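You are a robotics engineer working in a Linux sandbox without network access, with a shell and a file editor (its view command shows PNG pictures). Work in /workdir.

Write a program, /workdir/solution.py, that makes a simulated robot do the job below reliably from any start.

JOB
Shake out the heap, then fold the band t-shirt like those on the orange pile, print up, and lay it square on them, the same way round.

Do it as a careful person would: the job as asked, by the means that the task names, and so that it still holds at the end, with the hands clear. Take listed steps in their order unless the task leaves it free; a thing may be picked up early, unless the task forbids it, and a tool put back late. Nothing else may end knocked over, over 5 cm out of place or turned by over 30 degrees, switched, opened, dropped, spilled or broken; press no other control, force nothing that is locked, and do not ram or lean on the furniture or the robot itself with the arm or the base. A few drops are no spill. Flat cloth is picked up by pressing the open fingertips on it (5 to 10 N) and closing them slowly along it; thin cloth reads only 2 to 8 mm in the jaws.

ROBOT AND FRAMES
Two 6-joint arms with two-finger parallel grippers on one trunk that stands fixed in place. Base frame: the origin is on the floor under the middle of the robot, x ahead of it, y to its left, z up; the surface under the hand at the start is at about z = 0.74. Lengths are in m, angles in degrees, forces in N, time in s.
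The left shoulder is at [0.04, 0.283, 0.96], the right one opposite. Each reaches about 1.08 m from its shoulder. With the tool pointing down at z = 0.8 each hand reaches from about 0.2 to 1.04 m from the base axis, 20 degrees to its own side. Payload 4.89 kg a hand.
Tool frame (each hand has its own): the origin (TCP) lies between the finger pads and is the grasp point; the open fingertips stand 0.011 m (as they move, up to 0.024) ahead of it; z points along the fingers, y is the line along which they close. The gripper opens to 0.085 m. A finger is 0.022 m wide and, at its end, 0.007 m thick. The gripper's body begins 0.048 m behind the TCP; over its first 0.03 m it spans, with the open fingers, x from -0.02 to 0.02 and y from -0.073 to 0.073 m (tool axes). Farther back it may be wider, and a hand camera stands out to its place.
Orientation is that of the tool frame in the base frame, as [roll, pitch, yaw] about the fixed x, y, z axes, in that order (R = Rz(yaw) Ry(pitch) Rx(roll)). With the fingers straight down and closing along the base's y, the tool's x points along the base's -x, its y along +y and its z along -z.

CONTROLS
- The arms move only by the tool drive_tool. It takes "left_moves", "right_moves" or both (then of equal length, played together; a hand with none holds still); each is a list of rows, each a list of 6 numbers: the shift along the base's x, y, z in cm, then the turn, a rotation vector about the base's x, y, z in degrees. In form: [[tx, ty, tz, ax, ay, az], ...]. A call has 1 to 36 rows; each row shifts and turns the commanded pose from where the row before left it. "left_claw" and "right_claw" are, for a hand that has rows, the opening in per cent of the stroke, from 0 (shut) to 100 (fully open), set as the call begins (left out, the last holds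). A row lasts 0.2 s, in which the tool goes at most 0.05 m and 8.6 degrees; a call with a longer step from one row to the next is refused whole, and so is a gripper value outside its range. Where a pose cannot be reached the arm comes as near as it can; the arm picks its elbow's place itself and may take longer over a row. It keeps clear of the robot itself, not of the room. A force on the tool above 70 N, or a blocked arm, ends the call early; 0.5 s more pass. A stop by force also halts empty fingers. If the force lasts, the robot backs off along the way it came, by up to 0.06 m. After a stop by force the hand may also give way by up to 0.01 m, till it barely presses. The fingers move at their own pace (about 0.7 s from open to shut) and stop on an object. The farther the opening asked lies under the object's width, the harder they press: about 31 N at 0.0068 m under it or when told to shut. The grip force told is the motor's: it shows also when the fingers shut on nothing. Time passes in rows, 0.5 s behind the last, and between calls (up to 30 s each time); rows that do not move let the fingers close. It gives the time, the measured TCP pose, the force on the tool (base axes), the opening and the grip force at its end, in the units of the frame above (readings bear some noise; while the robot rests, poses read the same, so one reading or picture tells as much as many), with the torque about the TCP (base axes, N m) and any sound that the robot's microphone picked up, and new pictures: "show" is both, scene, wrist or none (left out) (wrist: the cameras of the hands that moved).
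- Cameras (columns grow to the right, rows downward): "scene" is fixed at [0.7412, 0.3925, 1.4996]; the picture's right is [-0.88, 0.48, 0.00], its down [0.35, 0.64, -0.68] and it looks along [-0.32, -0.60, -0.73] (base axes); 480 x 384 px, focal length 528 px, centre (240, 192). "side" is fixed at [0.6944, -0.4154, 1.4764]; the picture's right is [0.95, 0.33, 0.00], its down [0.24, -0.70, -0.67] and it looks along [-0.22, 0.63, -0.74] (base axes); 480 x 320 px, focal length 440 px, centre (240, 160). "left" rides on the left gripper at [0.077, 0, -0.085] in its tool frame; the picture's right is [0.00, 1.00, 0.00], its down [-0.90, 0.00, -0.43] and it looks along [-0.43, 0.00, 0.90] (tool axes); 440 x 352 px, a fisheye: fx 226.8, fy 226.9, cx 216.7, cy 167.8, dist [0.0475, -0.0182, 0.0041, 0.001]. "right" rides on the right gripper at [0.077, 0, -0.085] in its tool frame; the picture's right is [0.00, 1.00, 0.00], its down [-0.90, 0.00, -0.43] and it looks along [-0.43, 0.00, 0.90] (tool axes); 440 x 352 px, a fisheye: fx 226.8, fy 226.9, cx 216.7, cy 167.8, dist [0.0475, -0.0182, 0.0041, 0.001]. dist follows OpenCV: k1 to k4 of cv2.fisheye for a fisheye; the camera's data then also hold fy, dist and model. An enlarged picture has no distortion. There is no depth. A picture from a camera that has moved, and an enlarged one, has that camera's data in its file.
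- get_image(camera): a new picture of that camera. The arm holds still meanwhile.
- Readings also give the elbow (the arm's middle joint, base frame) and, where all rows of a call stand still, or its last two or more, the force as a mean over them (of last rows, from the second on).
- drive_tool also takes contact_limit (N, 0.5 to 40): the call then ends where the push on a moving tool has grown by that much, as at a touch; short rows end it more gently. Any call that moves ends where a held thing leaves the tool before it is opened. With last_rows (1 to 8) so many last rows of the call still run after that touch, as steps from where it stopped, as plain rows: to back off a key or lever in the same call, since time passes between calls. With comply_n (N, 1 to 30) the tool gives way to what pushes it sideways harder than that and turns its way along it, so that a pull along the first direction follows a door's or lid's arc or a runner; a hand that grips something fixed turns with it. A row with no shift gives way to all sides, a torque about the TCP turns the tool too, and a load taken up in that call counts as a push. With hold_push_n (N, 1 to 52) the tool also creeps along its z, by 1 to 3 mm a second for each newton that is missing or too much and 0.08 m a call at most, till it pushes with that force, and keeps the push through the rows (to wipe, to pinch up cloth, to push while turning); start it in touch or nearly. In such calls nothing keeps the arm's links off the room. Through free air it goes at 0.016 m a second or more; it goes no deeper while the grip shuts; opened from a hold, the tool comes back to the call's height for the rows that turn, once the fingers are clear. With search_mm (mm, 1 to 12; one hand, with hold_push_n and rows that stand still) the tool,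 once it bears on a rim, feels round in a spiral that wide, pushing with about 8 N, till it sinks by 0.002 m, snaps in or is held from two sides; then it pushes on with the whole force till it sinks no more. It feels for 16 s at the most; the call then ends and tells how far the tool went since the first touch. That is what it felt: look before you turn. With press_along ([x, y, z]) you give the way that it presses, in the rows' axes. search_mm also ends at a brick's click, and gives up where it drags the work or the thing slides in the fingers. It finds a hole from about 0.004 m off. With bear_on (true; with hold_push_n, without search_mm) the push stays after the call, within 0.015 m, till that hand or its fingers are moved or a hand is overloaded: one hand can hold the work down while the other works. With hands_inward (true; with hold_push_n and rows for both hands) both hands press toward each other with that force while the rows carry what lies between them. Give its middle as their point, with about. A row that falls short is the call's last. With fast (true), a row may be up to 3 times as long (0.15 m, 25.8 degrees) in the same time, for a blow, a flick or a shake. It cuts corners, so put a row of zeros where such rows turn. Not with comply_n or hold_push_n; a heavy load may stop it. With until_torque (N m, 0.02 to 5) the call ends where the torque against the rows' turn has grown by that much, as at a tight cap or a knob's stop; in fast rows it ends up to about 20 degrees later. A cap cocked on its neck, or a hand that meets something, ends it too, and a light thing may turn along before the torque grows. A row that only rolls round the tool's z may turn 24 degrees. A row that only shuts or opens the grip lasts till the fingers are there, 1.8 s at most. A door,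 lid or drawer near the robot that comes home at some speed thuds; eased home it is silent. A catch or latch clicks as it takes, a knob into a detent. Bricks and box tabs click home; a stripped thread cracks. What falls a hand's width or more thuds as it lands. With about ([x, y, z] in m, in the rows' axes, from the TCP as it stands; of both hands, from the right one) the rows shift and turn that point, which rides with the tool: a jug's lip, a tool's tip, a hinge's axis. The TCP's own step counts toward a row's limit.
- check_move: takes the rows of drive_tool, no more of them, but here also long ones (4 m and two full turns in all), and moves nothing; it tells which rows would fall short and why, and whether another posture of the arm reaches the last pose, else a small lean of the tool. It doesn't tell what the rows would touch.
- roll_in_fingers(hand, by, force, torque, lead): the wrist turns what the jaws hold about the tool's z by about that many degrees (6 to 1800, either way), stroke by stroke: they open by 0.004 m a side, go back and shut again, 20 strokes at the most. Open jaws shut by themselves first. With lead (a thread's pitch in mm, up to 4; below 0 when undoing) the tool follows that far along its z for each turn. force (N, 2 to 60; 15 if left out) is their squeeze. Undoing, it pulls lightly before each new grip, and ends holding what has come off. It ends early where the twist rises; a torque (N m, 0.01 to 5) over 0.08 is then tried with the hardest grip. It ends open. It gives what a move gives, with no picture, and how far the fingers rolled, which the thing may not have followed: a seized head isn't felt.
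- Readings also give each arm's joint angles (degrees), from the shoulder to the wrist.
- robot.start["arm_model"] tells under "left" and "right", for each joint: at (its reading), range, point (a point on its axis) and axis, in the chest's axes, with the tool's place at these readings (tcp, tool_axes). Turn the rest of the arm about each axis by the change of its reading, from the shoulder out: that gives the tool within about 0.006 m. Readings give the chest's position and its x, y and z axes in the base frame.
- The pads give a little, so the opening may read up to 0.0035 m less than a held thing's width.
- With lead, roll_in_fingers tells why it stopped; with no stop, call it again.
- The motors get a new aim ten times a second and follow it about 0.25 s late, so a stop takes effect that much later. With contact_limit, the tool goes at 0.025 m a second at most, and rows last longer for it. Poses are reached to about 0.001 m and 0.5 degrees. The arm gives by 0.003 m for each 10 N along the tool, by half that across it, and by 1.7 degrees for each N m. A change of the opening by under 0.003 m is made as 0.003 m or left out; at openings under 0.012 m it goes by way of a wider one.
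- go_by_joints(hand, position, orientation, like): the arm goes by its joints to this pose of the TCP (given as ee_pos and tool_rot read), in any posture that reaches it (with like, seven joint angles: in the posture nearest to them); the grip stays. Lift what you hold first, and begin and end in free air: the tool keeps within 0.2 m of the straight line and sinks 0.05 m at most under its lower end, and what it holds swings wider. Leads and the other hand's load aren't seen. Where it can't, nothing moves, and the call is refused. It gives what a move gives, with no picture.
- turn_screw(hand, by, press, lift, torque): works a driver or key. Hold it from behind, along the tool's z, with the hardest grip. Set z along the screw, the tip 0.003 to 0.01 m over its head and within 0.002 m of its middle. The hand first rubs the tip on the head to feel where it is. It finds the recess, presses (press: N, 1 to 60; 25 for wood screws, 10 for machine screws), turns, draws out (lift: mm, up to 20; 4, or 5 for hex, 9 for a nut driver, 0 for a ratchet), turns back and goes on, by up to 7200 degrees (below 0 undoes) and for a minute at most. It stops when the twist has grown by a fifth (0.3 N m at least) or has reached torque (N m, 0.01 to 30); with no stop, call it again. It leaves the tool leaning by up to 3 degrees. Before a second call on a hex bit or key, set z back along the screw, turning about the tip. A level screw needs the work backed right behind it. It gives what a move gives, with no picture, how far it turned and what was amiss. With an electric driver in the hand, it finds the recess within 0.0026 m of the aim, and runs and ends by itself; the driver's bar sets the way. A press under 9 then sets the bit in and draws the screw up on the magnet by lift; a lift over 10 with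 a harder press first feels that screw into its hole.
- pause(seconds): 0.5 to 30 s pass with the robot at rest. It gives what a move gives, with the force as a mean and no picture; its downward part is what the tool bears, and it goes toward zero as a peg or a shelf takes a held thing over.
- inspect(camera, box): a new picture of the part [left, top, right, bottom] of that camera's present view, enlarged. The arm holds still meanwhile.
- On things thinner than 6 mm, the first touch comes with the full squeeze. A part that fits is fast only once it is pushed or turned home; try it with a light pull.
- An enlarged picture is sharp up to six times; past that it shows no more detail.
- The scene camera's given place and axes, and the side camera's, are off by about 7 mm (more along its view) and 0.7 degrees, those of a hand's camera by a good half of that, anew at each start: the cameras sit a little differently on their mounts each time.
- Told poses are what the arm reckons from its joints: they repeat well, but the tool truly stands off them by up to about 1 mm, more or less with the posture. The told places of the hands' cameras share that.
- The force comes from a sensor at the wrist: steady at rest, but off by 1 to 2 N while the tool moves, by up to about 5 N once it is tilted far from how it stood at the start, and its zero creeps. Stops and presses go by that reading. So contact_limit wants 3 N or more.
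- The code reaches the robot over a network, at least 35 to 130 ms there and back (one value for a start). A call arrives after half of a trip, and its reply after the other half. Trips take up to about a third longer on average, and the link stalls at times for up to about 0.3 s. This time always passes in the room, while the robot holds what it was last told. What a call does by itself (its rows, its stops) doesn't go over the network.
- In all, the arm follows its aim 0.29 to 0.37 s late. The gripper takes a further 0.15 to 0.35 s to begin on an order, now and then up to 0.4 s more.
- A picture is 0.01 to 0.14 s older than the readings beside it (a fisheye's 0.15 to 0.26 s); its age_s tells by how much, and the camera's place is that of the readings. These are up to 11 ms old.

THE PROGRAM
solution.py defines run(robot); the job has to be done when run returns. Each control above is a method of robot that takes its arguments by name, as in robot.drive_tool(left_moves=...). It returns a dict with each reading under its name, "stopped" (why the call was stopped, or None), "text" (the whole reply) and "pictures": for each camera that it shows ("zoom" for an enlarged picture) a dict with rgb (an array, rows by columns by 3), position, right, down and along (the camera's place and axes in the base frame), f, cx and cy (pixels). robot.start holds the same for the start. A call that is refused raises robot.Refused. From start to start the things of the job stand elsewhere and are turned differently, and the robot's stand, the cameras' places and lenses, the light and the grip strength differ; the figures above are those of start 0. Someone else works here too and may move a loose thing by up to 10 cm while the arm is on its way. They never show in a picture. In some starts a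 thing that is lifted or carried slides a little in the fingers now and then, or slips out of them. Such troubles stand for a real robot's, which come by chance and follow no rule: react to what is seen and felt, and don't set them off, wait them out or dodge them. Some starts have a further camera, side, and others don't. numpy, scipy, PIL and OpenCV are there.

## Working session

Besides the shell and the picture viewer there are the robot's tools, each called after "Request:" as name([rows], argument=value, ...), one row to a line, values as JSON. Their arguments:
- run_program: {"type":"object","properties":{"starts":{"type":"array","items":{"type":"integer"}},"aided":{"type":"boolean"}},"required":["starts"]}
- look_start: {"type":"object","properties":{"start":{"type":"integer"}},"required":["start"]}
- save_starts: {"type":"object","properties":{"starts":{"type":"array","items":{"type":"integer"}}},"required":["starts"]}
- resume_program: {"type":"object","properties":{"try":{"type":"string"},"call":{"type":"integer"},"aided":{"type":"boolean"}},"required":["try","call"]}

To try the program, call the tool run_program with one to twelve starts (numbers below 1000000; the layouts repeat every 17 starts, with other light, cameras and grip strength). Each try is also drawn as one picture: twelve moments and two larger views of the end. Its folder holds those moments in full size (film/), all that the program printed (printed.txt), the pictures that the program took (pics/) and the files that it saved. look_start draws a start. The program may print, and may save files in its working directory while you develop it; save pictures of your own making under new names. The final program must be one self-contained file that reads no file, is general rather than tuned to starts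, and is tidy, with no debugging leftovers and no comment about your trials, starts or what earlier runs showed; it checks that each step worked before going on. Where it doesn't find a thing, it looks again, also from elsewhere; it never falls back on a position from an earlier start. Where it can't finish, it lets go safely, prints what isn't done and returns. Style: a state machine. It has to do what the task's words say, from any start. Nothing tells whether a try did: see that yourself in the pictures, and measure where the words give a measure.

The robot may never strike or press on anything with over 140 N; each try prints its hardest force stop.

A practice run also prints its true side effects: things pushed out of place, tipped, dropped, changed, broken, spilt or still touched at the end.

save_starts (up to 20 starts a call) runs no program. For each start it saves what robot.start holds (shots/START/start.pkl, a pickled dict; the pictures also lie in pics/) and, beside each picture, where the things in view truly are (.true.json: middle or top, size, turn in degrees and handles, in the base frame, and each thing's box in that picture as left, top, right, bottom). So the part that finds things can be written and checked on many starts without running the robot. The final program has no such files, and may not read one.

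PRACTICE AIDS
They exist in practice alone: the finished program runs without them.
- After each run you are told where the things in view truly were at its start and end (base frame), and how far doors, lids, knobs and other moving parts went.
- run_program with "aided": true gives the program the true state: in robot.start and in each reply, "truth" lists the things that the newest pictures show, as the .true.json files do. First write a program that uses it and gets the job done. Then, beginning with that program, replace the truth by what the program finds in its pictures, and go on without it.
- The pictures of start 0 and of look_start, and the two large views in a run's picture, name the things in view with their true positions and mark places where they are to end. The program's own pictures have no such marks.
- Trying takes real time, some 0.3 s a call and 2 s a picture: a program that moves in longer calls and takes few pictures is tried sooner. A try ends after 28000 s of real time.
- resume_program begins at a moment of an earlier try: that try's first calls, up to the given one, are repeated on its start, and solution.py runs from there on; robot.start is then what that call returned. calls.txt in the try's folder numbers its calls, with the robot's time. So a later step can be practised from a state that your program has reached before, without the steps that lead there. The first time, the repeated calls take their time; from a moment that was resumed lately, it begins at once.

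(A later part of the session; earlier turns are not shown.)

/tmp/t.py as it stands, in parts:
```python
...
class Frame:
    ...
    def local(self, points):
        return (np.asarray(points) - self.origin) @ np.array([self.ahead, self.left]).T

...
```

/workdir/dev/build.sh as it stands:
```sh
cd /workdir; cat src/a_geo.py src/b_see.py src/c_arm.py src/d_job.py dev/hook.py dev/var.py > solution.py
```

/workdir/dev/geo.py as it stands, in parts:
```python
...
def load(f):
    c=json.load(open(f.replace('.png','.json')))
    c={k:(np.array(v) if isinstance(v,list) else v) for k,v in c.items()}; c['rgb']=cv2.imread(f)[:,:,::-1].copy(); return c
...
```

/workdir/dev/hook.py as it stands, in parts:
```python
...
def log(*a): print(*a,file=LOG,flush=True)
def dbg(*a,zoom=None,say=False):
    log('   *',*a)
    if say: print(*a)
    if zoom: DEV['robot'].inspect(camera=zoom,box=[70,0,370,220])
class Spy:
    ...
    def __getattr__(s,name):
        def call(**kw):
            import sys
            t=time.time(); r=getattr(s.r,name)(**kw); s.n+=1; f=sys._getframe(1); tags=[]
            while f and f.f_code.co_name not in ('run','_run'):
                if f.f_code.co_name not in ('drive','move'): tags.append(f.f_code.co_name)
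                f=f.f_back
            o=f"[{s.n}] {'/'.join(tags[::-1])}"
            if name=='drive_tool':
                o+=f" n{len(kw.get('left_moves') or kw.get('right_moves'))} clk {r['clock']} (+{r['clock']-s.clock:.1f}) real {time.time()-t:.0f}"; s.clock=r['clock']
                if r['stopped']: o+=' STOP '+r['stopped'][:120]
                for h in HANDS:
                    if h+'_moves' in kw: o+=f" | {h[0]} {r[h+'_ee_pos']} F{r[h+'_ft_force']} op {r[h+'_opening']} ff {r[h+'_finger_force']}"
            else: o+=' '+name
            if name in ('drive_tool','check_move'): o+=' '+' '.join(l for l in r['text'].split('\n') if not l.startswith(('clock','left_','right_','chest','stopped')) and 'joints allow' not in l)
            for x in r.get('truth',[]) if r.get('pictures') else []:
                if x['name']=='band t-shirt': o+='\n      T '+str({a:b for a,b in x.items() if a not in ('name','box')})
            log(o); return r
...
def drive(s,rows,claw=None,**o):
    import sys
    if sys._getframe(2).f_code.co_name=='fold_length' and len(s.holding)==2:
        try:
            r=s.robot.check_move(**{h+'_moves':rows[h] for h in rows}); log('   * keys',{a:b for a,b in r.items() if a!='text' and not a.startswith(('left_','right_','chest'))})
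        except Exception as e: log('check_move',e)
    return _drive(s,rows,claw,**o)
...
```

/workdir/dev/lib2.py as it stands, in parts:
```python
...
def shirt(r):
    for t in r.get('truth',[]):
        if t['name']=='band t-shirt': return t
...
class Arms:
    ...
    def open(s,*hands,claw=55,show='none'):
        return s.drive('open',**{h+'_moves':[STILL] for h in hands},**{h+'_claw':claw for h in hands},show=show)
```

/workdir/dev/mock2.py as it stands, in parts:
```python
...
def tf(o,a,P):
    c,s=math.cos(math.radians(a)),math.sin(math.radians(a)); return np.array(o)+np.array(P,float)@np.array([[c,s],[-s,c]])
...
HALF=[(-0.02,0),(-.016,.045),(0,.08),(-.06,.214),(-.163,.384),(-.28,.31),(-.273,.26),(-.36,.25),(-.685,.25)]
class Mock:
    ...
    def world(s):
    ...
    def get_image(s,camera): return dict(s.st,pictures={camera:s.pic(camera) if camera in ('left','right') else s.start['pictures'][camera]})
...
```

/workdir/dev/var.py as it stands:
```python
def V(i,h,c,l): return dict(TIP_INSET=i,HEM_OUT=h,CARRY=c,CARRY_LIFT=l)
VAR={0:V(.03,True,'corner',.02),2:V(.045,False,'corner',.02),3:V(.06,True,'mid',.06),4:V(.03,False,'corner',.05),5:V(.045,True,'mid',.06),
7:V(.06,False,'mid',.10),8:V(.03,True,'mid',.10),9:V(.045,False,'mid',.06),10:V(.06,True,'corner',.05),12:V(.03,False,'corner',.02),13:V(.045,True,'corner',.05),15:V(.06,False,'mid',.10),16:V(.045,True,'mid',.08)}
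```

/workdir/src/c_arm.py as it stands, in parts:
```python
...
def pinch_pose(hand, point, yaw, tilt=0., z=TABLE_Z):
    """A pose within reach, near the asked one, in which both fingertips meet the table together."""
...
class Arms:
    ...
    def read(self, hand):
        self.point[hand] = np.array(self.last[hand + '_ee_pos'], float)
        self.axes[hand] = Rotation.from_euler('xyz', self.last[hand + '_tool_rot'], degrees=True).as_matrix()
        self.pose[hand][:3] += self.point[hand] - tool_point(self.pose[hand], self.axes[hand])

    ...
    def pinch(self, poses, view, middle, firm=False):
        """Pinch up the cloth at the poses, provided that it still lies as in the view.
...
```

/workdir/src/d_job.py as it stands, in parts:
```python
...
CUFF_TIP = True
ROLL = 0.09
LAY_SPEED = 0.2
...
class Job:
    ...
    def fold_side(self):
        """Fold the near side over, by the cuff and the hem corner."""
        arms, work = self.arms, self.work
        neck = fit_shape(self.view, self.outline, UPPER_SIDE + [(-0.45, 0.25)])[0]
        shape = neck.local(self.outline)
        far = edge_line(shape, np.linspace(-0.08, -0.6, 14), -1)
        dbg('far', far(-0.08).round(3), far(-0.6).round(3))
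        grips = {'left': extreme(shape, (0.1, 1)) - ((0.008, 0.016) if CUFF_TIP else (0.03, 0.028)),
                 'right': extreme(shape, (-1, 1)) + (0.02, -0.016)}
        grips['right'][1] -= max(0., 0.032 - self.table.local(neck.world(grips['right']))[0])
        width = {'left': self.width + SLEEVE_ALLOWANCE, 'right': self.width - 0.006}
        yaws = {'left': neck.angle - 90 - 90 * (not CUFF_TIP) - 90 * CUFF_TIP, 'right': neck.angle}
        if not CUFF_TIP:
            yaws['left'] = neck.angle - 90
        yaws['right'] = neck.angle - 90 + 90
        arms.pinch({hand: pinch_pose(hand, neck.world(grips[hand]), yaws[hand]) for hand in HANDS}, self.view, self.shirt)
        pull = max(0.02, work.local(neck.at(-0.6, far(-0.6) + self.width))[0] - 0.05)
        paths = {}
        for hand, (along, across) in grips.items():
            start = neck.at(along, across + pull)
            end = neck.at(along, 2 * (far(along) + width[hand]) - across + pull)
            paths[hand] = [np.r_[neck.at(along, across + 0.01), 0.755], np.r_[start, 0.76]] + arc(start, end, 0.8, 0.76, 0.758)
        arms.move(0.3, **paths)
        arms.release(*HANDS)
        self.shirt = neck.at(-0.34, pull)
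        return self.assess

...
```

```bash
cd /workdir; cat dev/mock2.py; cat dev/o2.py; cat dev/sel.py; cat dev/m.py; ls runs/006_start0 runs/006_start0/pics | head -80; cat runs/006_start0/log.txt | cut -c1-260 | head -80
```

```text
"""Kinematic stand-in with drawn pictures."""
import pickle, json, sys, numpy as np, cv2, math, time
from scipy.spatial.transform import Rotation
from clr import limbs,gap
from lib1 import LAY
PILE={0:(.476,.592,-18),1:(.9,.13,-45),2:(.472,.507,1),3:(.544,.501,12),4:(.448,.536,10),5:(.485,.366,-9),6:(.55,.48,0),7:(.467,.699,-15),8:(.491,.676,-5),9:(.459,.573,17),10:(.521,.648,16),11:(.568,.542,0),12:(.453,.672,-3),13:(.466,.724,0),14:(.528,.401,0),15:(.478,.573,18),16:(.674,.418,10)}
def tf(o,a,P):
    c,s=math.cos(math.radians(a)),math.sin(math.radians(a)); return np.array(o)+np.array(P,float)@np.array([[c,s],[-s,c]])
rows,cols=np.mgrid[:352,:440]; x=(cols-216.7)/226.8; y=(rows-167.8)/226.9; td=np.hypot(x,y)+1e-9; t=td.copy(); K=[0.0475,-0.0182,0.0041,0.001]
for _ in range(8): t=td/(1+t*t*np.polyval(K[::-1],t*t))
RAY=np.dstack([np.sin(t)*x/td,np.sin(t)*y/td,np.cos(t)])
HALF=[(-0.02,0),(-.016,.045),(0,.08),(-.06,.214),(-.163,.384),(-.28,.31),(-.273,.26),(-.36,.25),(-.685,.25)]
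class Mock:
    class Refused(Exception): pass
    def __init__(s,k):
        s.k=k; s.start=pickle.load(open(f'/workdir/shots/{k}/start.pkl','rb')); s.st=dict(s.start); s.st['text']=''; s.T=(LAY[k][1:],-45 if k==1 else 0); s.stage='survey'; s.job=None
    def world(s):
        f=sys._getframe(); names=[]
        while f:
            names.append(f.f_code.co_name)
            if type(f.f_locals.get('self')).__name__=='Job': s.job=f.f_locals['self']
            f=f.f_back
        im=np.full((700,700,3),(110,90,75),np.uint8); px=lambda P:np.int32(np.round((P-[-0.4,-1.3])/0.004))
        T=lambda P:tf(*s.T,P); fill=lambda P,c:cv2.fillPoly(im,[px(P)],c); O=(200,120,40); W=(235,230,220)
        fill(T([(.59,-2),(2,-2),(2,2),(.59,2)]),(70,30,55)); fill(T([(0,0),(0,-.4),(.59,-.4),(.59,1.5),(-.25,1.5),(-.25,0)]),(140,140,145))
        rect=lambda a,b,c,d:[(a,c),(b,c),(b,d),(a,d)]; p=PILE[s.k]
        fill(tf(p[:2],p[2],rect(-.19,.19,-.15,.15)),O); fill(tf(p[:2],p[2],rect(-.07,0,-.07,.07)),W)
        if s.job is not None and s.job.table is not None and 'survey' not in names and s.k==1: T=s.job.table.world
        if 'carry' in names: fill(T(rect(.05,.33,-.36,0)),O); fill(T(rect(.12,.26,-.18,-.11)),W)
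        elif 'fold_length' in names: fill(T([(.05,-.32),(.33,-.32),(.33,.34),(.27,.365),(.11,.365),(.05,.34)]),O)
        elif 'fold_side' in names: fill(T(tf((.275,.365),88,HALF+[(-.685,-.14),(-.03,-.14),(0,-.08),(-.016,-.045)])),O)
        elif 'find_shoulder' in names or 'shake' in names:
            fill(T(tf((.155,.345),142,HALF+[(-.1,-.3),(0,-.08),(-.016,-.045)])),O); fill(T(tf((.155,.345),142,rect(-.22,-.16,0,.06))),W)
        elif 'take_tail' in names or ('lift' in names and s.st['left_ee_pos'][2]>1.1 and s.st['left_opening']<0.01):
            v=-LAY[s.k][2] if s.k!=1 else 0; fill(T([(.21,v+.03),(.28,v+.15),(.33,v+.5),(.22,v+.5),(.12,v+.12)]),O)
        elif 'check' not in names: fill(T([(.12,.08),(.17,-.12),(.33,-.1),(.35,.05),(.2,.07)]),O)
        return im
    def pic(s,h):
        R=Rotation.from_euler('xyz',s.st[h+'_tool_rot'],degrees=True).as_matrix(); p=np.array(s.st[h+'_ee_pos'])+R@[0.077,0,-0.085]
        A=np.array([R@v for v in ([0,1,0],[-.903,0,-.43],[-.43,0,.903])]); d=RAY@A; k=(0.745-p[2])/np.minimum(d[...,2],-1e-3)
        im=cv2.remap(s.world(),np.float32((p[0]+k*d[...,0]+0.4)/0.004),np.float32((p[1]+k*d[...,1]+1.3)/0.004),cv2.INTER_LINEAR)
        for P in ([(135,205),(170,205),(170,260),(100,352),(0,352),(0,280),(100,250)],[(305,205),(270,205),(270,260),(340,352),(440,352),(440,280),(340,250)]): cv2.fillPoly(im,[np.int32(P)],(30,30,30))
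        return dict(rgb=im,position=p,right=A[0],down=A[1],along=A[2],f=226.8,fy=226.9,cx=216.7,cy=167.8,dist=K,model='fisheye')
    def drive_tool(s,**kw):
        s.st=dict(s.st); n={len(kw[h+'_moves']) for h in ('left','right') if h+'_moves' in kw}; assert len(n)==1; n=n.pop(); assert 1<=n<=36
        p={h:np.array(s.st[h+'_ee_pos'],float) for h in ('left','right')}; R={h:Rotation.from_euler('xyz',s.st[h+'_tool_rot'],degrees=True) for h in p}
        f=3 if kw.get('fast') else 1; worst=(9,); low=9; far=0; j6=0
        for j in range(n):
            for h in p:
                if h+'_moves' not in kw: assert h+'_claw' not in kw; continue
                r=kw[h+'_moves'][j]; assert np.linalg.norm(r[:3])<=5*f and np.linalg.norm(r[3:])<=8.6*f,r
                p[h]=p[h]+np.array(r[:3])/100*(0.7 if 'contact_limit' in kw else 1); R[h]=Rotation.from_rotvec(r[3:],degrees=True)*R[h]
                low=min(low,(p[h]+R[h].apply([0.115,0,-0.09]))[2]); L=limbs(h,p[h],R[h].as_matrix()); far=max(far,np.linalg.norm(L[1][1]-L[8][1]))
            worst=min(worst,gap(*[limbs(h,p[h],R[h].as_matrix()) for h in p]))
        for h in p:
            s.st[h+'_ee_pos']=[round(float(x),4) for x in p[h]]; s.st[h+'_tool_rot']=list(R[h].as_euler('xyz',degrees=True))
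            if h+'_claw' in kw: s.st[h+'_opening']=kw[h+'_claw']*0.00085 or 0.003; s.st[h+'_finger_force']=0 if kw[h+'_claw'] else 20
        s.st['clock']=round(s.st['clock']+0.2*n+0.75,1); s.st['pictures']={h:s.pic(h) for h in p if h+'_moves' in kw} if kw.get('show','none')!='none' else {}
        s.st['stopped']='touch' if 'contact_limit' in kw else None
        s.st['text']=(f'GAP {worst[0]:.3f} {worst[1:]}' if worst[0]<0.03 else '')+(f' LOW {low:.3f}' if low<0.78 else '')+(f' FAR {far:.3f}' if far>0.808 else '')
        return s.st
    def get_image(s,camera): return dict(s.st,pictures={camera:s.pic(camera) if camera in ('left','right') else s.start['pictures'][camera]})
    def inspect(s,camera,box): return dict(s.st,pictures={})
    def pause(s,seconds): return s.st
    def check_move(s,**kw): return dict(text='ok')
if __name__=='__main__':
  for k in map(int,sys.argv[1:]):
    g={}; exec(open('/workdir/solution.py').read(),g); m=Mock(k); t=time.time(); g['run'](m); g['LOG'].close(); print(k,'clock',m.st['clock'],'cpu',round(time.time()-t,1))
    for l in open('log.txt'):
        if any(w in l for w in ('GAP','LOW','FAR ','far hand','swing')): print('   ',l[:34].strip(),'...',l[-40:].strip())
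import sys,cv2,numpy as np,json,glob
from geo import *
from mont import tile
from lib1 import LAY
# o2.py out ncols run zoomidx u v half res starts...   (table frame centre)
out=sys.argv[1]; n=int(sys.argv[2]); run=sys.argv[3]; idx=[int(i) for i in sys.argv[4].split(',')]; u,v,half,res=map(float,sys.argv[5:9]); ims=[]
for i in idx:
  for k in map(int,sys.argv[9:]):
    fs=sorted(glob.glob(f'runs/{run}_start{k}/pics/*_zoom.png'))
    try: f=fs[i]
    except IndexError: continue
    c=load(f); _,X,Y=LAY[k%17]; c['position']=c['position']-[X,Y,0]
    im=ortho(c,u,v,half,res)
    cv2.putText(im,f.replace('runs/','').replace('/pics','').replace('_start','s').replace('.png',''),(30,24),0,0.45,(0,255,255),1); ims.append(im)
cv2.imwrite(out,tile(ims,n,ims[0].shape[1],ims[0].shape[0]))
import sys,glob,os
# usage: sel.py run kind index starts...
run,kind,idx=sys.argv[1:4]
for k in sys.argv[4:]:
    fs=sorted(glob.glob(f'runs/{run}_start{k}/pics/*_{kind}.png'))
    for i in idx.split(','):
        try: print(fs[int(i)])
        except IndexError: pass
import sys,cv2,numpy as np,os
from mont import tile
out=sys.argv[1]; n=int(sys.argv[2]); w=int(sys.argv[3]); fs=sys.argv[4:]
ims=[]
for f in fs:
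    im=cv2.imread(f)
    if im is None: continue
    h=int(w*0.8); sc=min(w/im.shape[1],h/im.shape[0]); im=cv2.resize(im,None,fx=sc,fy=sc,interpolation=cv2.INTER_AREA if sc<1 else cv2.INTER_CUBIC)
    c=np.zeros((h,w,3),np.uint8); c[:im.shape[0],:im.shape[1]]=im[:h,:w]
    lab=f.replace('runs/','').replace('/pics','').replace('_start','s').replace('.png','').replace('/film','')
    cv2.putText(c,lab,(3,12),0,0.42,(0,255,0),1); ims.append(c)
cv2.imwrite(out,tile(ims,n,w,int(w*0.8)))
runs/006_start0:
calls.txt
film
film.png
log.txt
pics
printed.txt
solution.py

runs/006_start0/pics:
000_left.json
000_left.png
000_right.json
000_right.png
000_scene.json
000_scene.png
000_side.json
000_side.png
001_left.json
001_left.png
001_right.json
001_right.png
002_left.json
002_left.png
002_right.json
002_right.png
005_left.json
005_left.png
010_left.json
010_left.png
010_right.json
010_right.png
012_right.json
012_right.png
022_left.json
022_left.png
027_left.json
027_left.png
033_left.json
033_left.png
033_right.json
033_right.png
034_right.json
034_right.png
048_left.json
048_left.png
053_left.json
053_left.png
059_left.json
059_left.png
059_right.json
059_right.png
layout 0 {'TIP_INSET': 0.03, 'HEM_OUT': True, 'CARRY': 'corner', 'CARRY_LIFT': 0.02}
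[1] survey n5 clk 1.9 (+1.9) real 5 | l [0.5162, 0.4999, 1.3232] F[-0.9, -0.1, 0.4] op 0.0853 ff 0.0 | r [0.6259, -0.1497, 1.3231] F[-0.6, -0.4, -0.2] op 0.0853 ff 0.0 
      T {'centre': [0.707, -0.049, 0.784], 'corners': [[0.599, -0.124, 0.742], [0.776, -0.119, 0.802], [0.787, 0.034, 0.743], [0.567, 0.029, 0.747]], 'top_z': 0.884, 'own_corners': [[0.708, 0.045, 0.744], [0.725, -0.061, 0.742], [0.587, 0.043, 0.752], [0.773, 
[2] survey/look n4 clk 3.5 (+1.6) real 4 | l [0.4647, 0.5937, 1.1933] F[-0.2, -1.0, 0.5] op 0.0853 ff 0.1 | r [0.612, -0.0736, 1.3239] F[-0.4, -0.5, 0.0] op 0.0853 ff 0.1 
      T {'centre': [0.707, -0.049, 0.784], 'corners': [[0.599, -0.124, 0.742], [0.776, -0.119, 0.802], [0.787, 0.034, 0.743], [0.567, 0.029, 0.747]], 'top_z': 0.884, 'own_corners': [[0.708, 0.045, 0.744], [0.725, -0.061, 0.742], [0.587, 0.043, 0.752], [0.773, 
[3] lift n5 clk 5.4 (+1.9) real 3 | r [0.45, -0.619, 1.1433] F[0.1, -0.6, 0.0] op 0.0853 ff 0.0 
[4] lift/pinch n7 clk 7.5 (+2.1) real 4 | l [0.5895, 0.0108, 0.8337] F[-0.5, 0.1, 0.3] op 0.0473 ff 0.0 
      T {'centre': [0.707, -0.049, 0.784], 'corners': [[0.599, -0.124, 0.742], [0.776, -0.119, 0.802], [0.787, 0.034, 0.743], [0.567, 0.029, 0.747]], 'top_z': 0.884, 'own_corners': [[0.708, 0.045, 0.744], [0.725, -0.061, 0.742], [0.587, 0.043, 0.752], [0.773, 
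   * changed 0.001
[5] lift/pinch n4 clk 9.1 (+1.6) real 23 | l [0.59, 0.01, 0.7638] F[-0.7, -1.1, 3.3] op 0.0477 ff 0.1 
[6] lift/pinch/claws n1 clk 12.0 (+2.9) real 92 | l [0.5908, 0.0105, 0.7665] F[0.1, -0.3, 6.8] op 0.0063 ff 20.6 
[7] lift n11 clk 14.9 (+2.9) real 97 | l [0.5625, -0.0472, 1.5735] F[1.2, -0.7, -0.6] op 0.0061 ff 20.2 
[8] lift n10 clk 18.6 (+3.7) real 64 | l [0.747, 0.5376, 1.1741] F[-0.2, -0.6, -0.5] op 0.0061 ff 20.2 | r [0.5864, -0.0376, 1.1453] F[-0.2, -0.3, 0.1] op 0.0853 ff 0.0 
      T {'centre': [0.73, 0.365, 0.855], 'corners': [[0.676, 0.067, 0.747], [0.731, 0.069, 0.749], [0.793, 0.56, 0.926], [0.745, 0.573, 1.154]], 'top_z': 1.173, 'own_corners': [[0.676, 0.067, 0.747], [0.693, 0.332, 0.75], [0.758, 0.554, 1.147], [0.641, 0.237, 
[9] take_tail/pinch n4 clk 21.1 (+2.5) real 35 | r [0.6889, 0.0889, 0.8336] F[-0.3, -0.2, 0.0] op 0.0473 ff 0.1 
      T {'centre': [0.73, 0.365, 0.854], 'corners': [[0.676, 0.067, 0.747], [0.731, 0.069, 0.749], [0.79, 0.562, 0.925], [0.745, 0.573, 1.153]], 'top_z': 1.172, 'own_corners': [[0.676, 0.067, 0.747], [0.693, 0.332, 0.75], [0.758, 0.554, 1.147], [0.641, 0.237, 
   * changed 0.0
[10] take_tail/pinch n4 clk 22.6 (+1.5) real 20 | r [0.6886, 0.0885, 0.7656] F[-1.0, -0.8, 4.0] op 0.0473 ff 0.2 
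[11] take_tail/pinch/claws n1 clk 24.3 (+1.7) real 21 | r [0.6901, 0.0891, 0.7679] F[0.8, -0.2, 8.5] op 0.0036 ff 31.1 
[12] take_tail n9 clk 27.8 (+3.5) real 51 | l [0.5371, 0.4065, 1.302] F[-0.1, -0.5, -0.7] op 0.0061 ff 19.6 | r [0.536, -0.2554, 1.302] F[-0.3, 0.5, -0.6] op 0.0036 ff 31.0 
[13] take_tail/tauten n3 clk 30.3 (+2.5) real 29 STOP stopped in row 2 (left hand): the force on the tool changed by as much as was asked; the commanded pose now lies on the  | l [0.5366, 0.4435, 1.3026] F[-0.2, -2.2, -1.0] op 0.0061 ff 19.9 | r [0.5364, -0.29
[14] take_tail n12 clk 34.3 (+4.0) real 73 | l [0.7964, 0.366, 0.8432] F[-0.7, 0.0, -0.1] op 0.0061 ff 19.8 | r [0.865, -0.2354, 0.8032] F[-0.7, -0.5, -0.4] op 0.0036 ff 30.7 
[15] take_tail/release/claws n1 clk 35.9 (+1.6) real 22 | l [0.7962, 0.3653, 0.8432] F[-0.4, 0.4, 0.3] op 0.0464 ff 0.0 
[16] find_shoulder n7 clk 38.0 (+2.1) real 32 | l [0.644, 0.11, 1.194] F[-0.1, 0.1, 0.0] op 0.0853 ff 0.0 
      T {'centre': [0.774, 0.075, 0.754], 'corners': [[0.763, 0.376, 0.769], [0.571, -0.105, 0.742], [0.888, -0.258, 0.763], [0.814, 0.406, 0.741]], 'top_z': 0.799, 'own_corners': [[0.864, -0.258, 0.793], [0.63, 0.037, 0.742], [0.823, 0.386, 0.745], [0.572, -0
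   * diag 1 0.0033 False 137.5 [-0.475  0.277]
[17] find_shoulder/release/claws n1 clk 40.3 (+2.3) real 29 | r [0.865, -0.2351, 0.8035] F[-0.3, -0.5, -0.3] op 0.0468 ff 0.1 
[18] find_shoulder n2 clk 41.5 (+1.2) real 13 | r [0.8651, -0.2347, 0.9536] F[-0.3, -0.5, -0.8] op 0.0468 ff 0.0 
[19] lift n5 clk 43.3 (+1.8) real 5 | r [0.4487, -0.6197, 1.1435] F[-0.3, -0.3, -0.2] op 0.0468 ff 0.0 
[20] lift/pinch n4 clk 45.1 (+1.8) real 3 | l [0.6078, 0.0239, 0.8338] F[-0.3, 0.2, 0.1] op 0.0473 ff 0.1 
      T {'centre': [0.773, 0.074, 0.754], 'corners': [[0.763, 0.376, 0.77], [0.571, -0.105, 0.742], [0.883, -0.273, 0.773], [0.814, 0.406, 0.741]], 'top_z': 0.796, 'own_corners': [[0.83, -0.283, 0.742], [0.63, 0.037, 0.742], [0.823, 0.386, 0.745], [0.572, -0.0
   * changed 0.003
[21] lift/pinch n4 clk 46.6 (+1.5) real 9 | l [0.6081, 0.0238, 0.7635] F[-0.1, 0.8, 3.1] op 0.0473 ff 0.0 
[22] lift/pinch/claws n1 clk 50.3 (+3.7) real 58 | l [0.6088, 0.0236, 0.7661] F[0.4, -0.2, 7.4] op 0.0036 ff 30.6 
[23] lift n11 clk 53.3 (+3.0) real 58 | l [0.5613, -0.047, 1.5736] F[1.1, 0.1, -0.9] op 0.0032 ff 31.3 
[24] lift n10 clk 56.9 (+3.6) real 51 | l [0.7454, 0.5389, 1.1733] F[-0.5, -0.3, -1.0] op 0.0032 ff 30.7 | r [0.5842, -0.0364, 1.1462] F[0.0, -0.3, 0.0] op 0.0853 ff 0.1 
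      T {'centre': [0.705, 0.402, 0.854], 'corners': [[0.533, 0.102, 0.754], [0.635, 0.142, 0.752], [0.808, 0.553, 0.982], [0.716, 0.63, 1.074]], 'top_z': 1.168, 'own_corners': [[0.757, 0.395, 0.742], [0.533, 0.102, 0.754], [0.795, 0.292, 0.744], [0.745, 0.623
[25] take_tail/pinch n4 clk 58.6 (+1.7) real 20 | r [0.5487, 0.1223, 0.8344] F[-0.2, -0.3, -0.1] op 0.0473 ff 0.0 
      T {'centre': [0.705, 0.402, 0.854], 'corners': [[0.533, 0.102, 0.754], [0.635, 0.142, 0.752], [0.807, 0.555, 0.981], [0.714, 0.629, 1.074]], 'top_z': 1.168, 'own_corners': [[0.757, 0.395, 0.742], [0.533, 0.102, 0.754], [0.795, 0.292, 0.744], [0.744, 0.62
   * changed 0.0
[26] take_tail/pinch n4 clk 60.1 (+1.5) real 16 | r [0.5504, 0.1233, 0.764] F[-0.1, -0.8, 2.2] op 0.0477 ff 0.3 
[27] take_tail/pinch/claws n1 clk 65.9 (+5.8) real 156 | r [0.5508, 0.1241, 0.7665] F[-0.7, 0.2, 6.5] op 0.0036 ff 8.1 
[28] take_tail/pinch n1 clk 66.8 (+0.9) real 32 | r [0.5504, 0.1234, 0.767] F[0.1, 0.2, 1.5] op 0.0036 ff 8.1 
[29] take_tail/pinch/claws n1 clk 68.1 (+1.3) real 55 | r [0.5507, 0.1233, 0.7669] F[0.6, -0.8, 2.4] op 0.0145 ff 0.0 
[30] take_tail/pinch/claws n1 clk 73.8 (+5.7) real 253 | r [0.5505, 0.1236, 0.7668] F[-0.4, -0.4, 2.7] op 0.0032 ff 13.4 
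[31] take_tail n9 clk 77.3 (+3.5) real 166 | l [0.5366, 0.4086, 1.303] F[-0.4, -1.2, -0.1] op 0.0032 ff 30.1 | r [0.537, -0.2554, 1.3026] F[-0.2, 0.2, -0.6] op 0.0027 ff 11.6 
[32] take_tail/tauten n3 clk 80.6 (+3.3) real 143 STOP stopped in row 3 (right hand): the force on the tool changed by as much as was asked; the commanded pose now lies on the | l [0.536, 0.4649, 1.3023] F[-0.3, -3.4, 0.0] op 0.0032 ff 30.7 | r [0.537, -0.3109
[33] take_tail n12 clk 83.8 (+3.2) real 244 | l [0.7965, 0.3885, 0.8438] F[-0.7, 0.5, 0.8] op 0.0032 ff 30.5 | r [0.8653, -0.2546, 0.8034] F[0.0, -0.4, 0.5] op 0.0027 ff 11.7 
[34] take_tail/release/claws n1 clk 85.4 (+1.6) real 90 | l [0.7966, 0.3884, 0.8438] F[-0.6, 0.3, 0.7] op 0.0464 ff 0.1 
[35] find_shoulder n7 clk 87.5 (+2.1) real 117 | l [0.6441, 0.1109, 1.1939] F[0.0, 0.1, 0.4] op 0.0853 ff 0.0 
      T {'centre': [0.775, 0.12, 0.754], 'corners': [[0.747, 0.446, 0.768], [0.862, -0.274, 0.798], [0.866, -0.272, 0.788], [0.797, 0.445, 0.761]], 'top_z': 0.798, 'own_corners': [[0.619, 0.021, 0.763], [0.862, -0.274, 0.798], [0.556, 0.03, 0.741], [0.79, 0.44
   * diag 1 0.0073 False 128.5 [-0.57  0.3 ]
[36] find_shoulder/release/claws n1 clk 89.2 (+1.7) real 77 | r [0.8656, -0.2538, 0.8036] F[-0.2, -0.3, -0.4] op 0.0473 ff 0.1 
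[37] find_shoulder n2 clk 90.3 (+1.1) real 44 | r [0.8653, -0.2544, 0.9537] F[-0.4, -0.3, -0.6] op 0.0473 ff 0.2 
[38] lift n5 clk 92.0 (+1.7) real 5 | r [0.4491, -0.6198, 1.1434] F[-0.2, -0.9, -0.2] op 0.0473 ff 0.0 
[39] lift/pinch n5 clk 93.8 (+1.8) real 5 | l [0.8474, -0.1685, 0.8363] F[0.0, 0.4, -1.0] op 0.0473 ff 0.1 
      T {'centre': [0.775, 0.12, 0.754], 'corners': [[0.747, 0.446, 0.768], [0.828, -0.29, 0.744], [0.849, -0.278, 0.742], [0.797, 0.445, 0.761]], 'top_z': 0.795, 'own_corners': [[0.619, 0.021, 0.762], [0.828, -0.29, 0.744], [0.556, 0.03, 0.741], [0.79, 0.448,
   * changed 0.183
[40] lift/pinch n4 clk 95.3 (+1.5) real 31 | l [0.847, -0.1706, 0.768] F[-0.3, 0.5, 4.6] op 0.0477 ff 0.4 
[41] lift/pinch/claws n1 clk 97.4 (+2.1) real 101 | l [0.8467, -0.1712, 0.7702] F[-2.2, 0.6, 7.5] op 0.0053 ff 30.9 
[42] lift n11 clk 100.5 (+3.1) real 149 | l [0.562, -0.0481, 1.5731] F[1.2, 0.4, -0.8] op 0.0044 ff 30.7 
[43] lift n10 clk 104.2 (+3.7) real 160 | l [0.7463, 0.5365, 1.1742] F[-0.2, 0.4, -0.7] op 0.004 ff 30.8 | r [0.5852, -0.0376, 1.1453] F[-0.5, -0.2, -0.1] op 0.0853 ff 0.1 
      T {'centre': [0.706, 0.48, 0.874], 'corners': [[0.566, 0.255, 0.75], [0.65, 0.231, 0.749], [0.794, 0.537, 0.751], [0.687, 0.564, 0.969]], 'top_z': 1.162, 'own_corners': [[0.777, 0.473, 0.862], [0.736, 0.486, 1.038], [0.787, 0.51, 0.741], [0.624, 0.236, 0
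```

```bash
cd /workdir; python - <<'E'
import re
s=open('src/d_job.py').read()
a=s.index("        yaws = {'left': neck.angle - 90 - 90 * (not CUFF_TIP)"); b=s.index("        arms.pinch({hand: pinch_pose(hand, neck.world(grips[hand])")
s=s[:a]+"        yaws = {'left': neck.angle - 180, 'right': neck.angle}\n"+s[b:]
open('src/d_job.py','w').write(s)
s=open('dev/hook.py').read()
s=s.replace("def dbg(*a,zoom=None,say=False):","def dbg(*a,zoom=None,say=False,scene=False):")
s=s.replace("    if zoom: DEV","    if scene: DEV['robot'].get_image(camera='scene')\n    if zoom: DEV")
s=s.replace("""if sys._getframe(2).f_code.co_name=='fold_length' and len(s.holding)==2:""","""if sys._getframe(2).f_code.co_name in('fold_length','carry','push_pile') and (len(s.holding)==2 or sys._getframe(2).f_code.co_name=='push_pile') and not o.get('fast'):""")
s=s.replace("""; log('   * keys',{a:b for a,b in r.items() if a!='text' and not a.startswith(('left_','right_','chest'))})""","")
s=s.replace("""op {r[h+'_opening']} ff {r[h+'_finger_force']}\"""","""op {r[h+'_opening']} ff {r[h+'_finger_force']}\"+(f" J{r[h+'_joint angles']}" if r['stopped'] and h+'_joint angles' in r else '')""")
s=s.replace("""                if x['name']=='band t-shirt': o+=""","""                if 'pile' in x['name'] or 'folded' in x['name']: o+='\\n      P '+str({a:b for a,b in x.items() if a not in ('box',)})
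                if x['name']=='band t-shirt': o+=""")
open('dev/hook.py','w').write(s)
open('dev/var.py','w').write('''def V(r,c,l): return dict(ROLL=r,CUFF_TIP=c,LAY_SPEED=l)
VAR={0:V(.09,True,.2),2:V(.06,False,.2),3:V(.13,True,.12),4:V(.09,False,.2),5:V(.06,True,.2),
7:V(.13,False,.12),8:V(.09,True,.2),9:V(.06,False,.12),10:V(.13,True,.2),12:V(.09,False,.2),13:V(.06,True,.2),15:V(.13,False,.2),16:V(.09,True,.2)}
''')
s=open('dev/mock2.py').read()
a=s.index("        fill(tf(p[:2],p[2],rect(-.19"); b=s.index("        elif 'find_shoulder' in names")
s=s[:a]+'''        J=s.job
        if J is not None and J.pushes: p=(*tf(p[:2],p[2],sum(J.pushes)),p[2])
        fill(tf(p[:2],p[2],rect(-.19,.19,-.15,.15)),O); fill(tf(p[:2],p[2],rect(-.07,0,-.07,.07)),W)
        if s.job is not None and s.job.table is not None and 'survey' not in names and s.k==1: T=s.job.work.world
        if s.stage=='pack':
            v=J.table.local(s.place)[1]; fill(T(rect(.05,.33,v-.18,v+.18)),O); fill(T(rect(.12,.26,v,v+.07)),W)
        elif s.stage=='strip': fill(T([(.05,-.32),(.33,-.32),(.33,.34),(.27,.365),(.11,.365),(.05,.34)]),O)
        elif s.stage=='flat': fill(T(tf((.275,.365),88,HALF+[(-.685,-.14),(-.03,-.14),(0,-.08),(-.016,-.045)])),O)
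        elif s.stage=='done': pass
'''+s[b:]
s=s.replace("""        s.st=dict(s.st); n={""","""        f=sys._getframe(); names=[]
        while f: names.append(f.f_code.co_name); f=f.f_back
        if 'release' in names:
            for a,b in (('shake','flat'),('fold_side','strip'),('fold_length','pack'),('carry','done')):
                if a in names: s.stage=b; s.place=None
        if s.stage=='pack' and s.place is None and 'assess' in names: s.place=s.job.shirt.copy()
        s.st=dict(s.st); n={""")
s=s.replace("""('GAP','LOW','FAR ','far hand','swing')): print('   ',l[:34].strip(),'...',l[-40:].strip())""","""('GAP','LOW','FAR ')): print('   ',l[:34].strip(),'...',l[l.rindex('ff '):].strip())
        elif any(w in l for w in ('shift','TROUBLE')): print('   ',l.strip())""")
open('dev/mock2.py','w').write(s)
E
sh dev/build.sh; cd dev; python mock2.py 0 2 3 4 5 6 7 8 9 10 11 12 13 14 15 16; cat ../shots/0/pics/000_scene.true.json | head -c 2500
```

```text
final [-0.18  -0.137] [0.175 0.141] [-0.035  0.001] 0.0087 [0.471 0.592] -17.8
0 clock 99.8 cpu 1.1
    * shift 0.04 lead 0.001 height 0.12 strip [0.627 0.313] 90.0
    * pile [0.47  0.592] -17.7 0.365 0.286 shift [-0. -0.] 0.018
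    [52] carry n14 clk 93.0 (+3.5) rea ... ff 20 GAP -0.060 (0, 2)
    [53] carry/withdraw/release/claws ... ff 0 GAP -0.060 (0, 2)
    [54] carry/withdraw n3 clk 95.3 (+ ... ff 0 GAP -0.067 (0, 3)
    [55] tidy n10 clk 98.0 (+2.7) real ... ff 0 GAP -0.019 (0, 4)
final [-0.181 -0.141] [0.173 0.139] [-0.036  0.001] 0.0088 [0.468 0.507] 1.2
2 clock 99.8 cpu 1.1
    * shift 0.19 lead 0.151 height 0.12 strip [0.69  0.219] 90.0
    * pile [0.467 0.507] 1.2 0.363 0.288 shift [-0. -0.] 0.026
    [52] carry n15 clk 93.2 (+3.7) rea ... ff 20 GAP -0.006 (0, 2)
    [53] carry/withdraw/release/claws ... ff 0 GAP -0.005 (0, 2)
    [54] carry/withdraw n3 clk 95.5 (+ ... ff 0 GAP -0.017 (0, 2)
final [-0.179 -0.142] [0.176 0.139] [-0.035 -0.001] 0.0088 [0.538 0.5  ] 12.3
3 clock 117.0 cpu 1.1
    * shift 0.21 lead 0.171 height 0.12 strip [0.742 0.26 ] 90.0
    * pile [0.539 0.501] 11.6 0.363 0.289 shift [-0.   -0.18] 0.16
    [47] fetch_pile/push_pile n4 clk 8 ... ff 0  LOW 0.773
    [49] fetch_pile/push_pile n10 clk ... ff 0  LOW 0.773
final [-0.179 -0.142] [0.173 0.141] [-0.035 -0.001] 0.0086 [0.443 0.536] 10.2
4 clock 115.2 cpu 1.2
    * shift 0.09 lead 0.051 height 0.12 strip [0.628 0.26 ] 90.0
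    * pile [0.443 0.536] 9.8 0.361 0.289 shift [-0.  -0.1] 0.131
final [-0.18  -0.139] [0.174 0.141] [-0.034  0.002] 0.009 [0.479 0.366] -9.2
5 clock 98.2 cpu 1.1
    * shift 0.23 lead 0.191 height 0.12 strip [0.692 0.175] 90.0
    * pile [0.479 0.366] -9.2 0.364 0.288 shift [-0. -0.] 0.0
    [54] carry/withdraw n3 clk 94.1 (+ ... ff 0 GAP 0.027 (0, 6)
final [-0.175 -0.139] [0.173 0.14 ] [-0.034  0.   ] 0.0087 [0.544 0.479] 0.0
6 clock 99.5 cpu 1.1
    * shift 0.25 lead 0.211 height 0.12 strip [0.738 0.217] 90.0
    * pile [0.545 0.48 ] 0.0 0.357 0.288 shift [-0. -0.] 0.121
final [-0.18  -0.139] [0.173 0.142] [-0.036  0.   ] 0.0088 [0.462 0.699] -15.1
7 clock 116.5 cpu 1.2
    * shift 0.04 lead 0.001 height 0.12 strip [0.638 0.415] 90.0
    * pile [0.462 0.699] -15.3 0.363 0.289 shift [-0.   -0.12] 0.136
    [59] carry n23 clk 103.1 (+5.3) re ... ff 20 GAP -0.079 (0, 3)
    [60] carry/withdraw/release/claws ... ff 0 GAP -0.079 (0, 3)
    [61] carry/withdraw n3 clk 105.3 ( ... ff 0 GAP -0.092 (0, 3)
    [62] tidy n10 clk 108.0 (+2.7) rea ... ff 0 GAP -0.052 (0, 6)
    [65] tidy/return_pile/push_pile n4 ... ff 0  LOW 0.773
    [67] tidy/return_pile/push_pile n8 ... ff 0  LOW 0.773
final [-0.18  -0.139] [0.174 0.141] [-0.035  0.001] 0.0085 [0.486 0.676] -5.3
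8 clock 115.5 cpu 1.1
    * shift 0.05 lead 0.011 height 0.12 strip [0.69 0.36] 90.0
    * pile [0.485 0.676] -4.8 0.365 0.287 shift [-0.   -0.18] 0.154
    [59] carry n14 clk 101.8 (+3.5) re ... ff 20 GAP -0.014 (0, 2)
    [60] carry/withdraw/release/claws ... ff 0 GAP -0.014 (0, 2)
    [61] carry/withdraw n3 clk 104.1 ( ... ff 0 GAP -0.026 (0, 2)
    [62] tidy n9 clk 106.6 (+2.5) real ... ff 0 GAP 0.028 (0, 6)
    [65] tidy/return_pile/push_pile n4 ... ff 0  LOW 0.773
    [67] tidy/return_pile/push_pile n1 ... ff 0  LOW 0.773
final [-0.181 -0.142] [0.172 0.138] [-0.035 -0.001] 0.0089 [0.454 0.573] 17.0
9 clock 119.2 cpu 1.1
    * shift 0.08 lead 0.041 height 0.12 strip [0.638 0.274] 90.0
    * pile [0.453 0.572] 17.0 0.363 0.288 shift [-0.   -0.24] 0.172
final [-0.18 -0.14] [0.174 0.139] [-0.035 -0.001] 0.0087 [0.516 0.647] 15.9
10 clock 118.2 cpu 1.1
    * shift 0.04 lead 0.001 height 0.12 strip [0.689 0.42 ] 90.1
    * pile [0.515 0.648] 15.7 0.365 0.288 shift [-0.   -0.34] 0.244
final [-0.178 -0.139] [0.173 0.137] [-0.034  0.   ] 0.0091 [0.562 0.542] 0.0
11 clock 115.0 cpu 1.1
    * shift 0.15 lead 0.111 height 0.12 strip [0.737 0.314] 90.0
    * pile [0.561 0.542] 0.0 0.363 0.282 shift [-0.   -0.14] 0.146
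final [-0.179 -0.14 ] [0.175 0.141] [-0.035 -0.   ] 0.0084 [0.448 0.672] -3.0
12 clock 115.0 cpu 1.1
    * shift 0.04 lead 0.001 height 0.12 strip [0.69 0.46] 90.0
    * pile [0.448 0.672] -3.2 0.365 0.29 shift [-0.   -0.16] 0.148
    [59] carry n14 clk 101.5 (+3.5) re ... ff 20 GAP -0.041 (0, 3)
    [60] carry/withdraw/release/claws ... ff 0 GAP -0.041 (0, 3)
    [61] carry/withdraw n3 clk 103.8 ( ... ff 0 GAP -0.053 (0, 3)
    [62] tidy n9 clk 106.3 (+2.5) real ... ff 0 GAP -0.002 (0, 6)
    [65] tidy/return_pile/push_pile n4 ... ff 0  LOW 0.773
    [67] tidy/return_pile/push_pile n9 ... ff 0  LOW 0.773
final [-0.175 -0.142] [0.173 0.14 ] [-0.034 -0.001] 0.0093 [0.46  0.725] 0.0
13 clock 116.5 cpu 1.1
    * shift 0.04 lead 0.001 height 0.12 strip [0.639 0.42 ] 90.0
    * pile [0.461 0.723] 0.0 0.357 0.288 shift [-0.   -0.24] 0.172
    [59] carry n14 clk 102.2 (+3.5) re ... ff 20 GAP -0.004 (0, 3)
    [60] carry/withdraw/release/claws ... ff 0 GAP -0.004 (0, 3)
    [61] carry/withdraw n3 clk 104.5 ( ... ff 0 GAP -0.015 (0, 3)
    [65] tidy/return_pile/push_pile n4 ... ff 0  LOW 0.773
    [67] tidy/return_pile/push_pile n1 ... ff 0  LOW 0.773
final [-0.175 -0.139] [0.173 0.137] [-0.031  0.   ] 0.0084 [0.52  0.402] 0.0
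14 clock 98.5 cpu 1.1
    * shift 0.24 lead 0.201 height 0.12 strip [0.692 0.173] 90.0
    * pile [0.521 0.402] 0.0 0.357 0.285 shift [-0. -0.] 0.0
final [-0.178 -0.142] [0.174 0.139] [-0.035 -0.002] 0.009 [0.472 0.573] 18.0
15 clock 116.8 cpu 1.2
    * shift 0.08 lead 0.041 height 0.12 strip [0.639 0.274] 89.9
    * pile [0.473 0.573] 18.0 0.362 0.289 shift [-0.14 -0.  ] 0.184
    [59] carry n15 clk 103.2 (+3.7) re ... ff 20 GAP -0.077 (0, 4)
    [60] carry/withdraw/release/claws ... ff 0 GAP -0.077 (0, 4)
    [61] carry/withdraw n3 clk 105.5 ( ... ff 0 GAP -0.095 (0, 3)
    [62] tidy n9 clk 108.0 (+2.5) real ... ff 0 GAP -0.061 (0, 4)
final [-0.179 -0.142] [0.176 0.139] [-0.034 -0.002] 0.0091 [0.667 0.418] 10.1
16 clock 115.5 cpu 1.2
    * shift 0.37 lead 0.182 height 0.33 strip [0.825 0.22 ] 90.0
    [39] fold_length n26 clk 71.7 (+6. ... ff 20 GAP 0.023 (3, 5)
    * pile [0.669 0.418] 10.1 0.366 0.289 shift [-0.16 -0.  ] 0.149
    [56] carry n20 clk 98.2 (+4.7) rea ... ff 20 GAP 0.025 (3, 5)
{"time_s": 0.0, "things": [{"name": "band t-shirt", "centre": [0.707, -0.049, 0.784], "corners": [[0.599, -0.124, 0.742], [0.776, -0.119, 0.802], [0.787, 0.034, 0.743], [0.567, 0.029, 0.747]], "top_z": 0.884, "own_corners": [[0.708, 0.045, 0.744], [0.725, -0.061, 0.742], [0.587, 0.043, 0.752], [0.773, 0.013, 0.741]], "lies_open": 0.12, "neck": [0.665, -0.156, 0.744], "box": [51, 249, 226, 384]}]}
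```

```bash
cd /workdir; cat dev/clr.py; cat shots/0/pics/000_side.true.json | head -c 2500; python - <<'E'
import pickle
s=pickle.load(open('/workdir/shots/0/start.pkl','rb'))
print(s['arm_model'])
E
```

```text
from lib1 import *
def limbs(h,p,R):
    z=R[:,2]; w=p-0.242*z; b=BASE[h]; d=w-b; r=math.hypot(d[0],d[1])
    phi=math.atan2(d[1],d[0])+SIDE[h]*math.asin(min(1,0.134/r))
    n=SIDE[h]*np.array([math.sin(phi),-math.cos(phi),0]); f=np.array([math.cos(phi),math.sin(phi),0])
    a5=SIDE[h]*unit(np.cross(n,z)); w1=w-0.1*a5; q=w1-0.134*n
    s,t=(q-b)@f,(q-b)[2]; D=min(math.hypot(s,t),0.816)
    e=math.atan2(t,s)+math.acos((0.425**2+D*D-0.392**2)/(2*0.425*D)); E=b+0.425*(math.cos(e)*f+math.sin(e)*np.array([0,0,1.]))
    return [(b+0.138*n,E+0.138*n,0.06),(E,q,0.055),(q-0.04*n,w1,0.045),(w1-0.05*a5,w,0.045),(w-0.05*z,p-0.08*z,0.048),(p+R@[0.09,0,-0.11],p+R@[-0.04,0,-0.13],0.03),(p+R@[0,0.04,-0.06],p+R@[0,-0.04,-0.06],0.025),(p-0.06*z,p,0.02),(b-[0,0,0.16],b,0.075)]
def gap(A,B):
    T=np.linspace(0,1,9)[:,None]; best=(9,)
    for i,(a,b,r) in enumerate(A):
        for j,(c,d,s) in enumerate(B):
            g=np.linalg.norm((a+T*(b-a))[:,None]-(c+T*(d-c))[None],axis=2).min()-r-s
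            best=min(best,(g,i,j))
    return best
def lean2(h,pose,least):
    best=(9,0)
    for lean in range(least,100,3):
        s=stretch(h,pose[:3],orient(h,pose,lean)[:,2])
        if s<0.797: return lean,s
        best=min(best,(s,lean))
    return best[1],best[0]
if __name__=='__main__':
  for k in (0,5,6,12,13,16):
    _,X,Y=LAY[k]
    for far in HANDS:
      near=HANDS[1-HANDS.index(far)]
      for un in (0.04,):
        for least in (0,20):
          o=[]
          for v,z in ((0.30,0.77),(0.2,0.95),(0,1.05),(-0.2,0.93),(-0.30,0.79)):
            yaw={'left':-37 if far=='left' else -70,'right':50 if far=='left' else 70}
            P={far:np.r_[X+un+0.21,Y+v,z,yaw[far],0],near:np.r_[X+un,Y+v,z,yaw[near],0]}
            L={h:lean2(h,P[h],least if h==near else 0) for h in P}
            g=gap(*[limbs(h,P[h][:3],orient(h,P[h],L[h][0])) for h in HANDS])
            o.append(f"{g[0]:.2f}({g[1]}{g[2]}) l{L['left'][0]:2d}{'!' if L['left'][1]>0.81 else ' '}r{L['right'][0]:2d}{'!' if L['right'][1]>0.81 else ' '}")
          print(k,far[0],least,'|'.join(o))
{"time_s": 0.0, "things": [{"name": "band t-shirt", "centre": [0.707, -0.049, 0.784], "corners": [[0.599, -0.124, 0.742], [0.776, -0.119, 0.802], [0.787, 0.034, 0.743], [0.567, 0.029, 0.747]], "top_z": 0.884, "own_corners": [[0.708, 0.045, 0.744], [0.725, -0.061, 0.742], [0.587, 0.043, 0.752], [0.773, 0.013, 0.741]], "lies_open": 0.12, "neck": [0.665, -0.156, 0.744], "box": [242, 230, 378, 320]}]}{'left': {'at': [8.4, -0.44, 0.0, 101.46, 101.02, 89.99, 8.39], 'range': [[-170.0, 170.0], [-95.0, 112.0], [0.0, 0.0], [2.0, 164.0], [-66.0, 273.0], [-170.0, 170.0], [-175.0, 175.0]], 'point': [[0.06, 0.42, 0.0], [0.0398, 0.2835, 0.0], [0.0398, 0.2835, 0.0], [0.0557, 0.4136, 0.425], [0.4364, 0.3573, 0.3501], [0.4178, 0.2317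, 0.3501], [0.5167, 0.2171, 0.2501]], 'axis': [[0.0, 0.0, -1.0], [0.1461, 0.9893, 0.0], [0.0, 0.0, 0.0], [0.1461, 0.9893, 0.0], [-0.1461, -0.9893, 0.0], [0.9893, -0.1461, 0.0], [0.0, 0.0001, 1.0]], 'slides': [False, False, False, False, False, False, False], 'tcp': [0.5167, 0.217, 0.108], 'tool_axes': [[-1.0, 0.0002, 0.0], [0.0002, 1.0, -0.0001], [0.0, -0.0001, -1.0]]}, 'right': {'at': [11.22, 2.0, 0.0, 96.24, 98.22, 89.97, 11.22], 'range': [[-170.0, 170.0], [-95.0, 112.0], [0.0, 0.0], [2.0, 164.0], [-66.0, 273.0], [-170.0, 170.0], [-175.0, 175.0]], 'point': [[0.06, -0.42, 0.0], [0.0331, -0.2846, 0.0], [0.0331, -0.2846, 0.0], [0.0732, -0.4103, 0.4247], [0.4537, -0.3348, 0.3686], [0.429, -0.2102, 0.3686], [0.527, -0.1907, 0.2685]], 'axis': [[0.0, 0.0, 1.0], [-0.1946, 0.9809, 0.0], [0.0, 0.0, 0.0], [-0.1946, 0.9809, 0.0], [0.1946, -0.9809, 0.0], [-0.9809, -0.1946, 0.0003], [-0.0004, 0.0005, -1.0]], 'slides': [False, False, False, False, False, False, False], 'tcp': [0.527, -0.1906, 0.1265], 'tool_axes': [[-1.0, -0.0001, 0.0004], [-0.0001, 1.0, 0.0005], [-0.0004, 0.0005, -1.0]]}}
```

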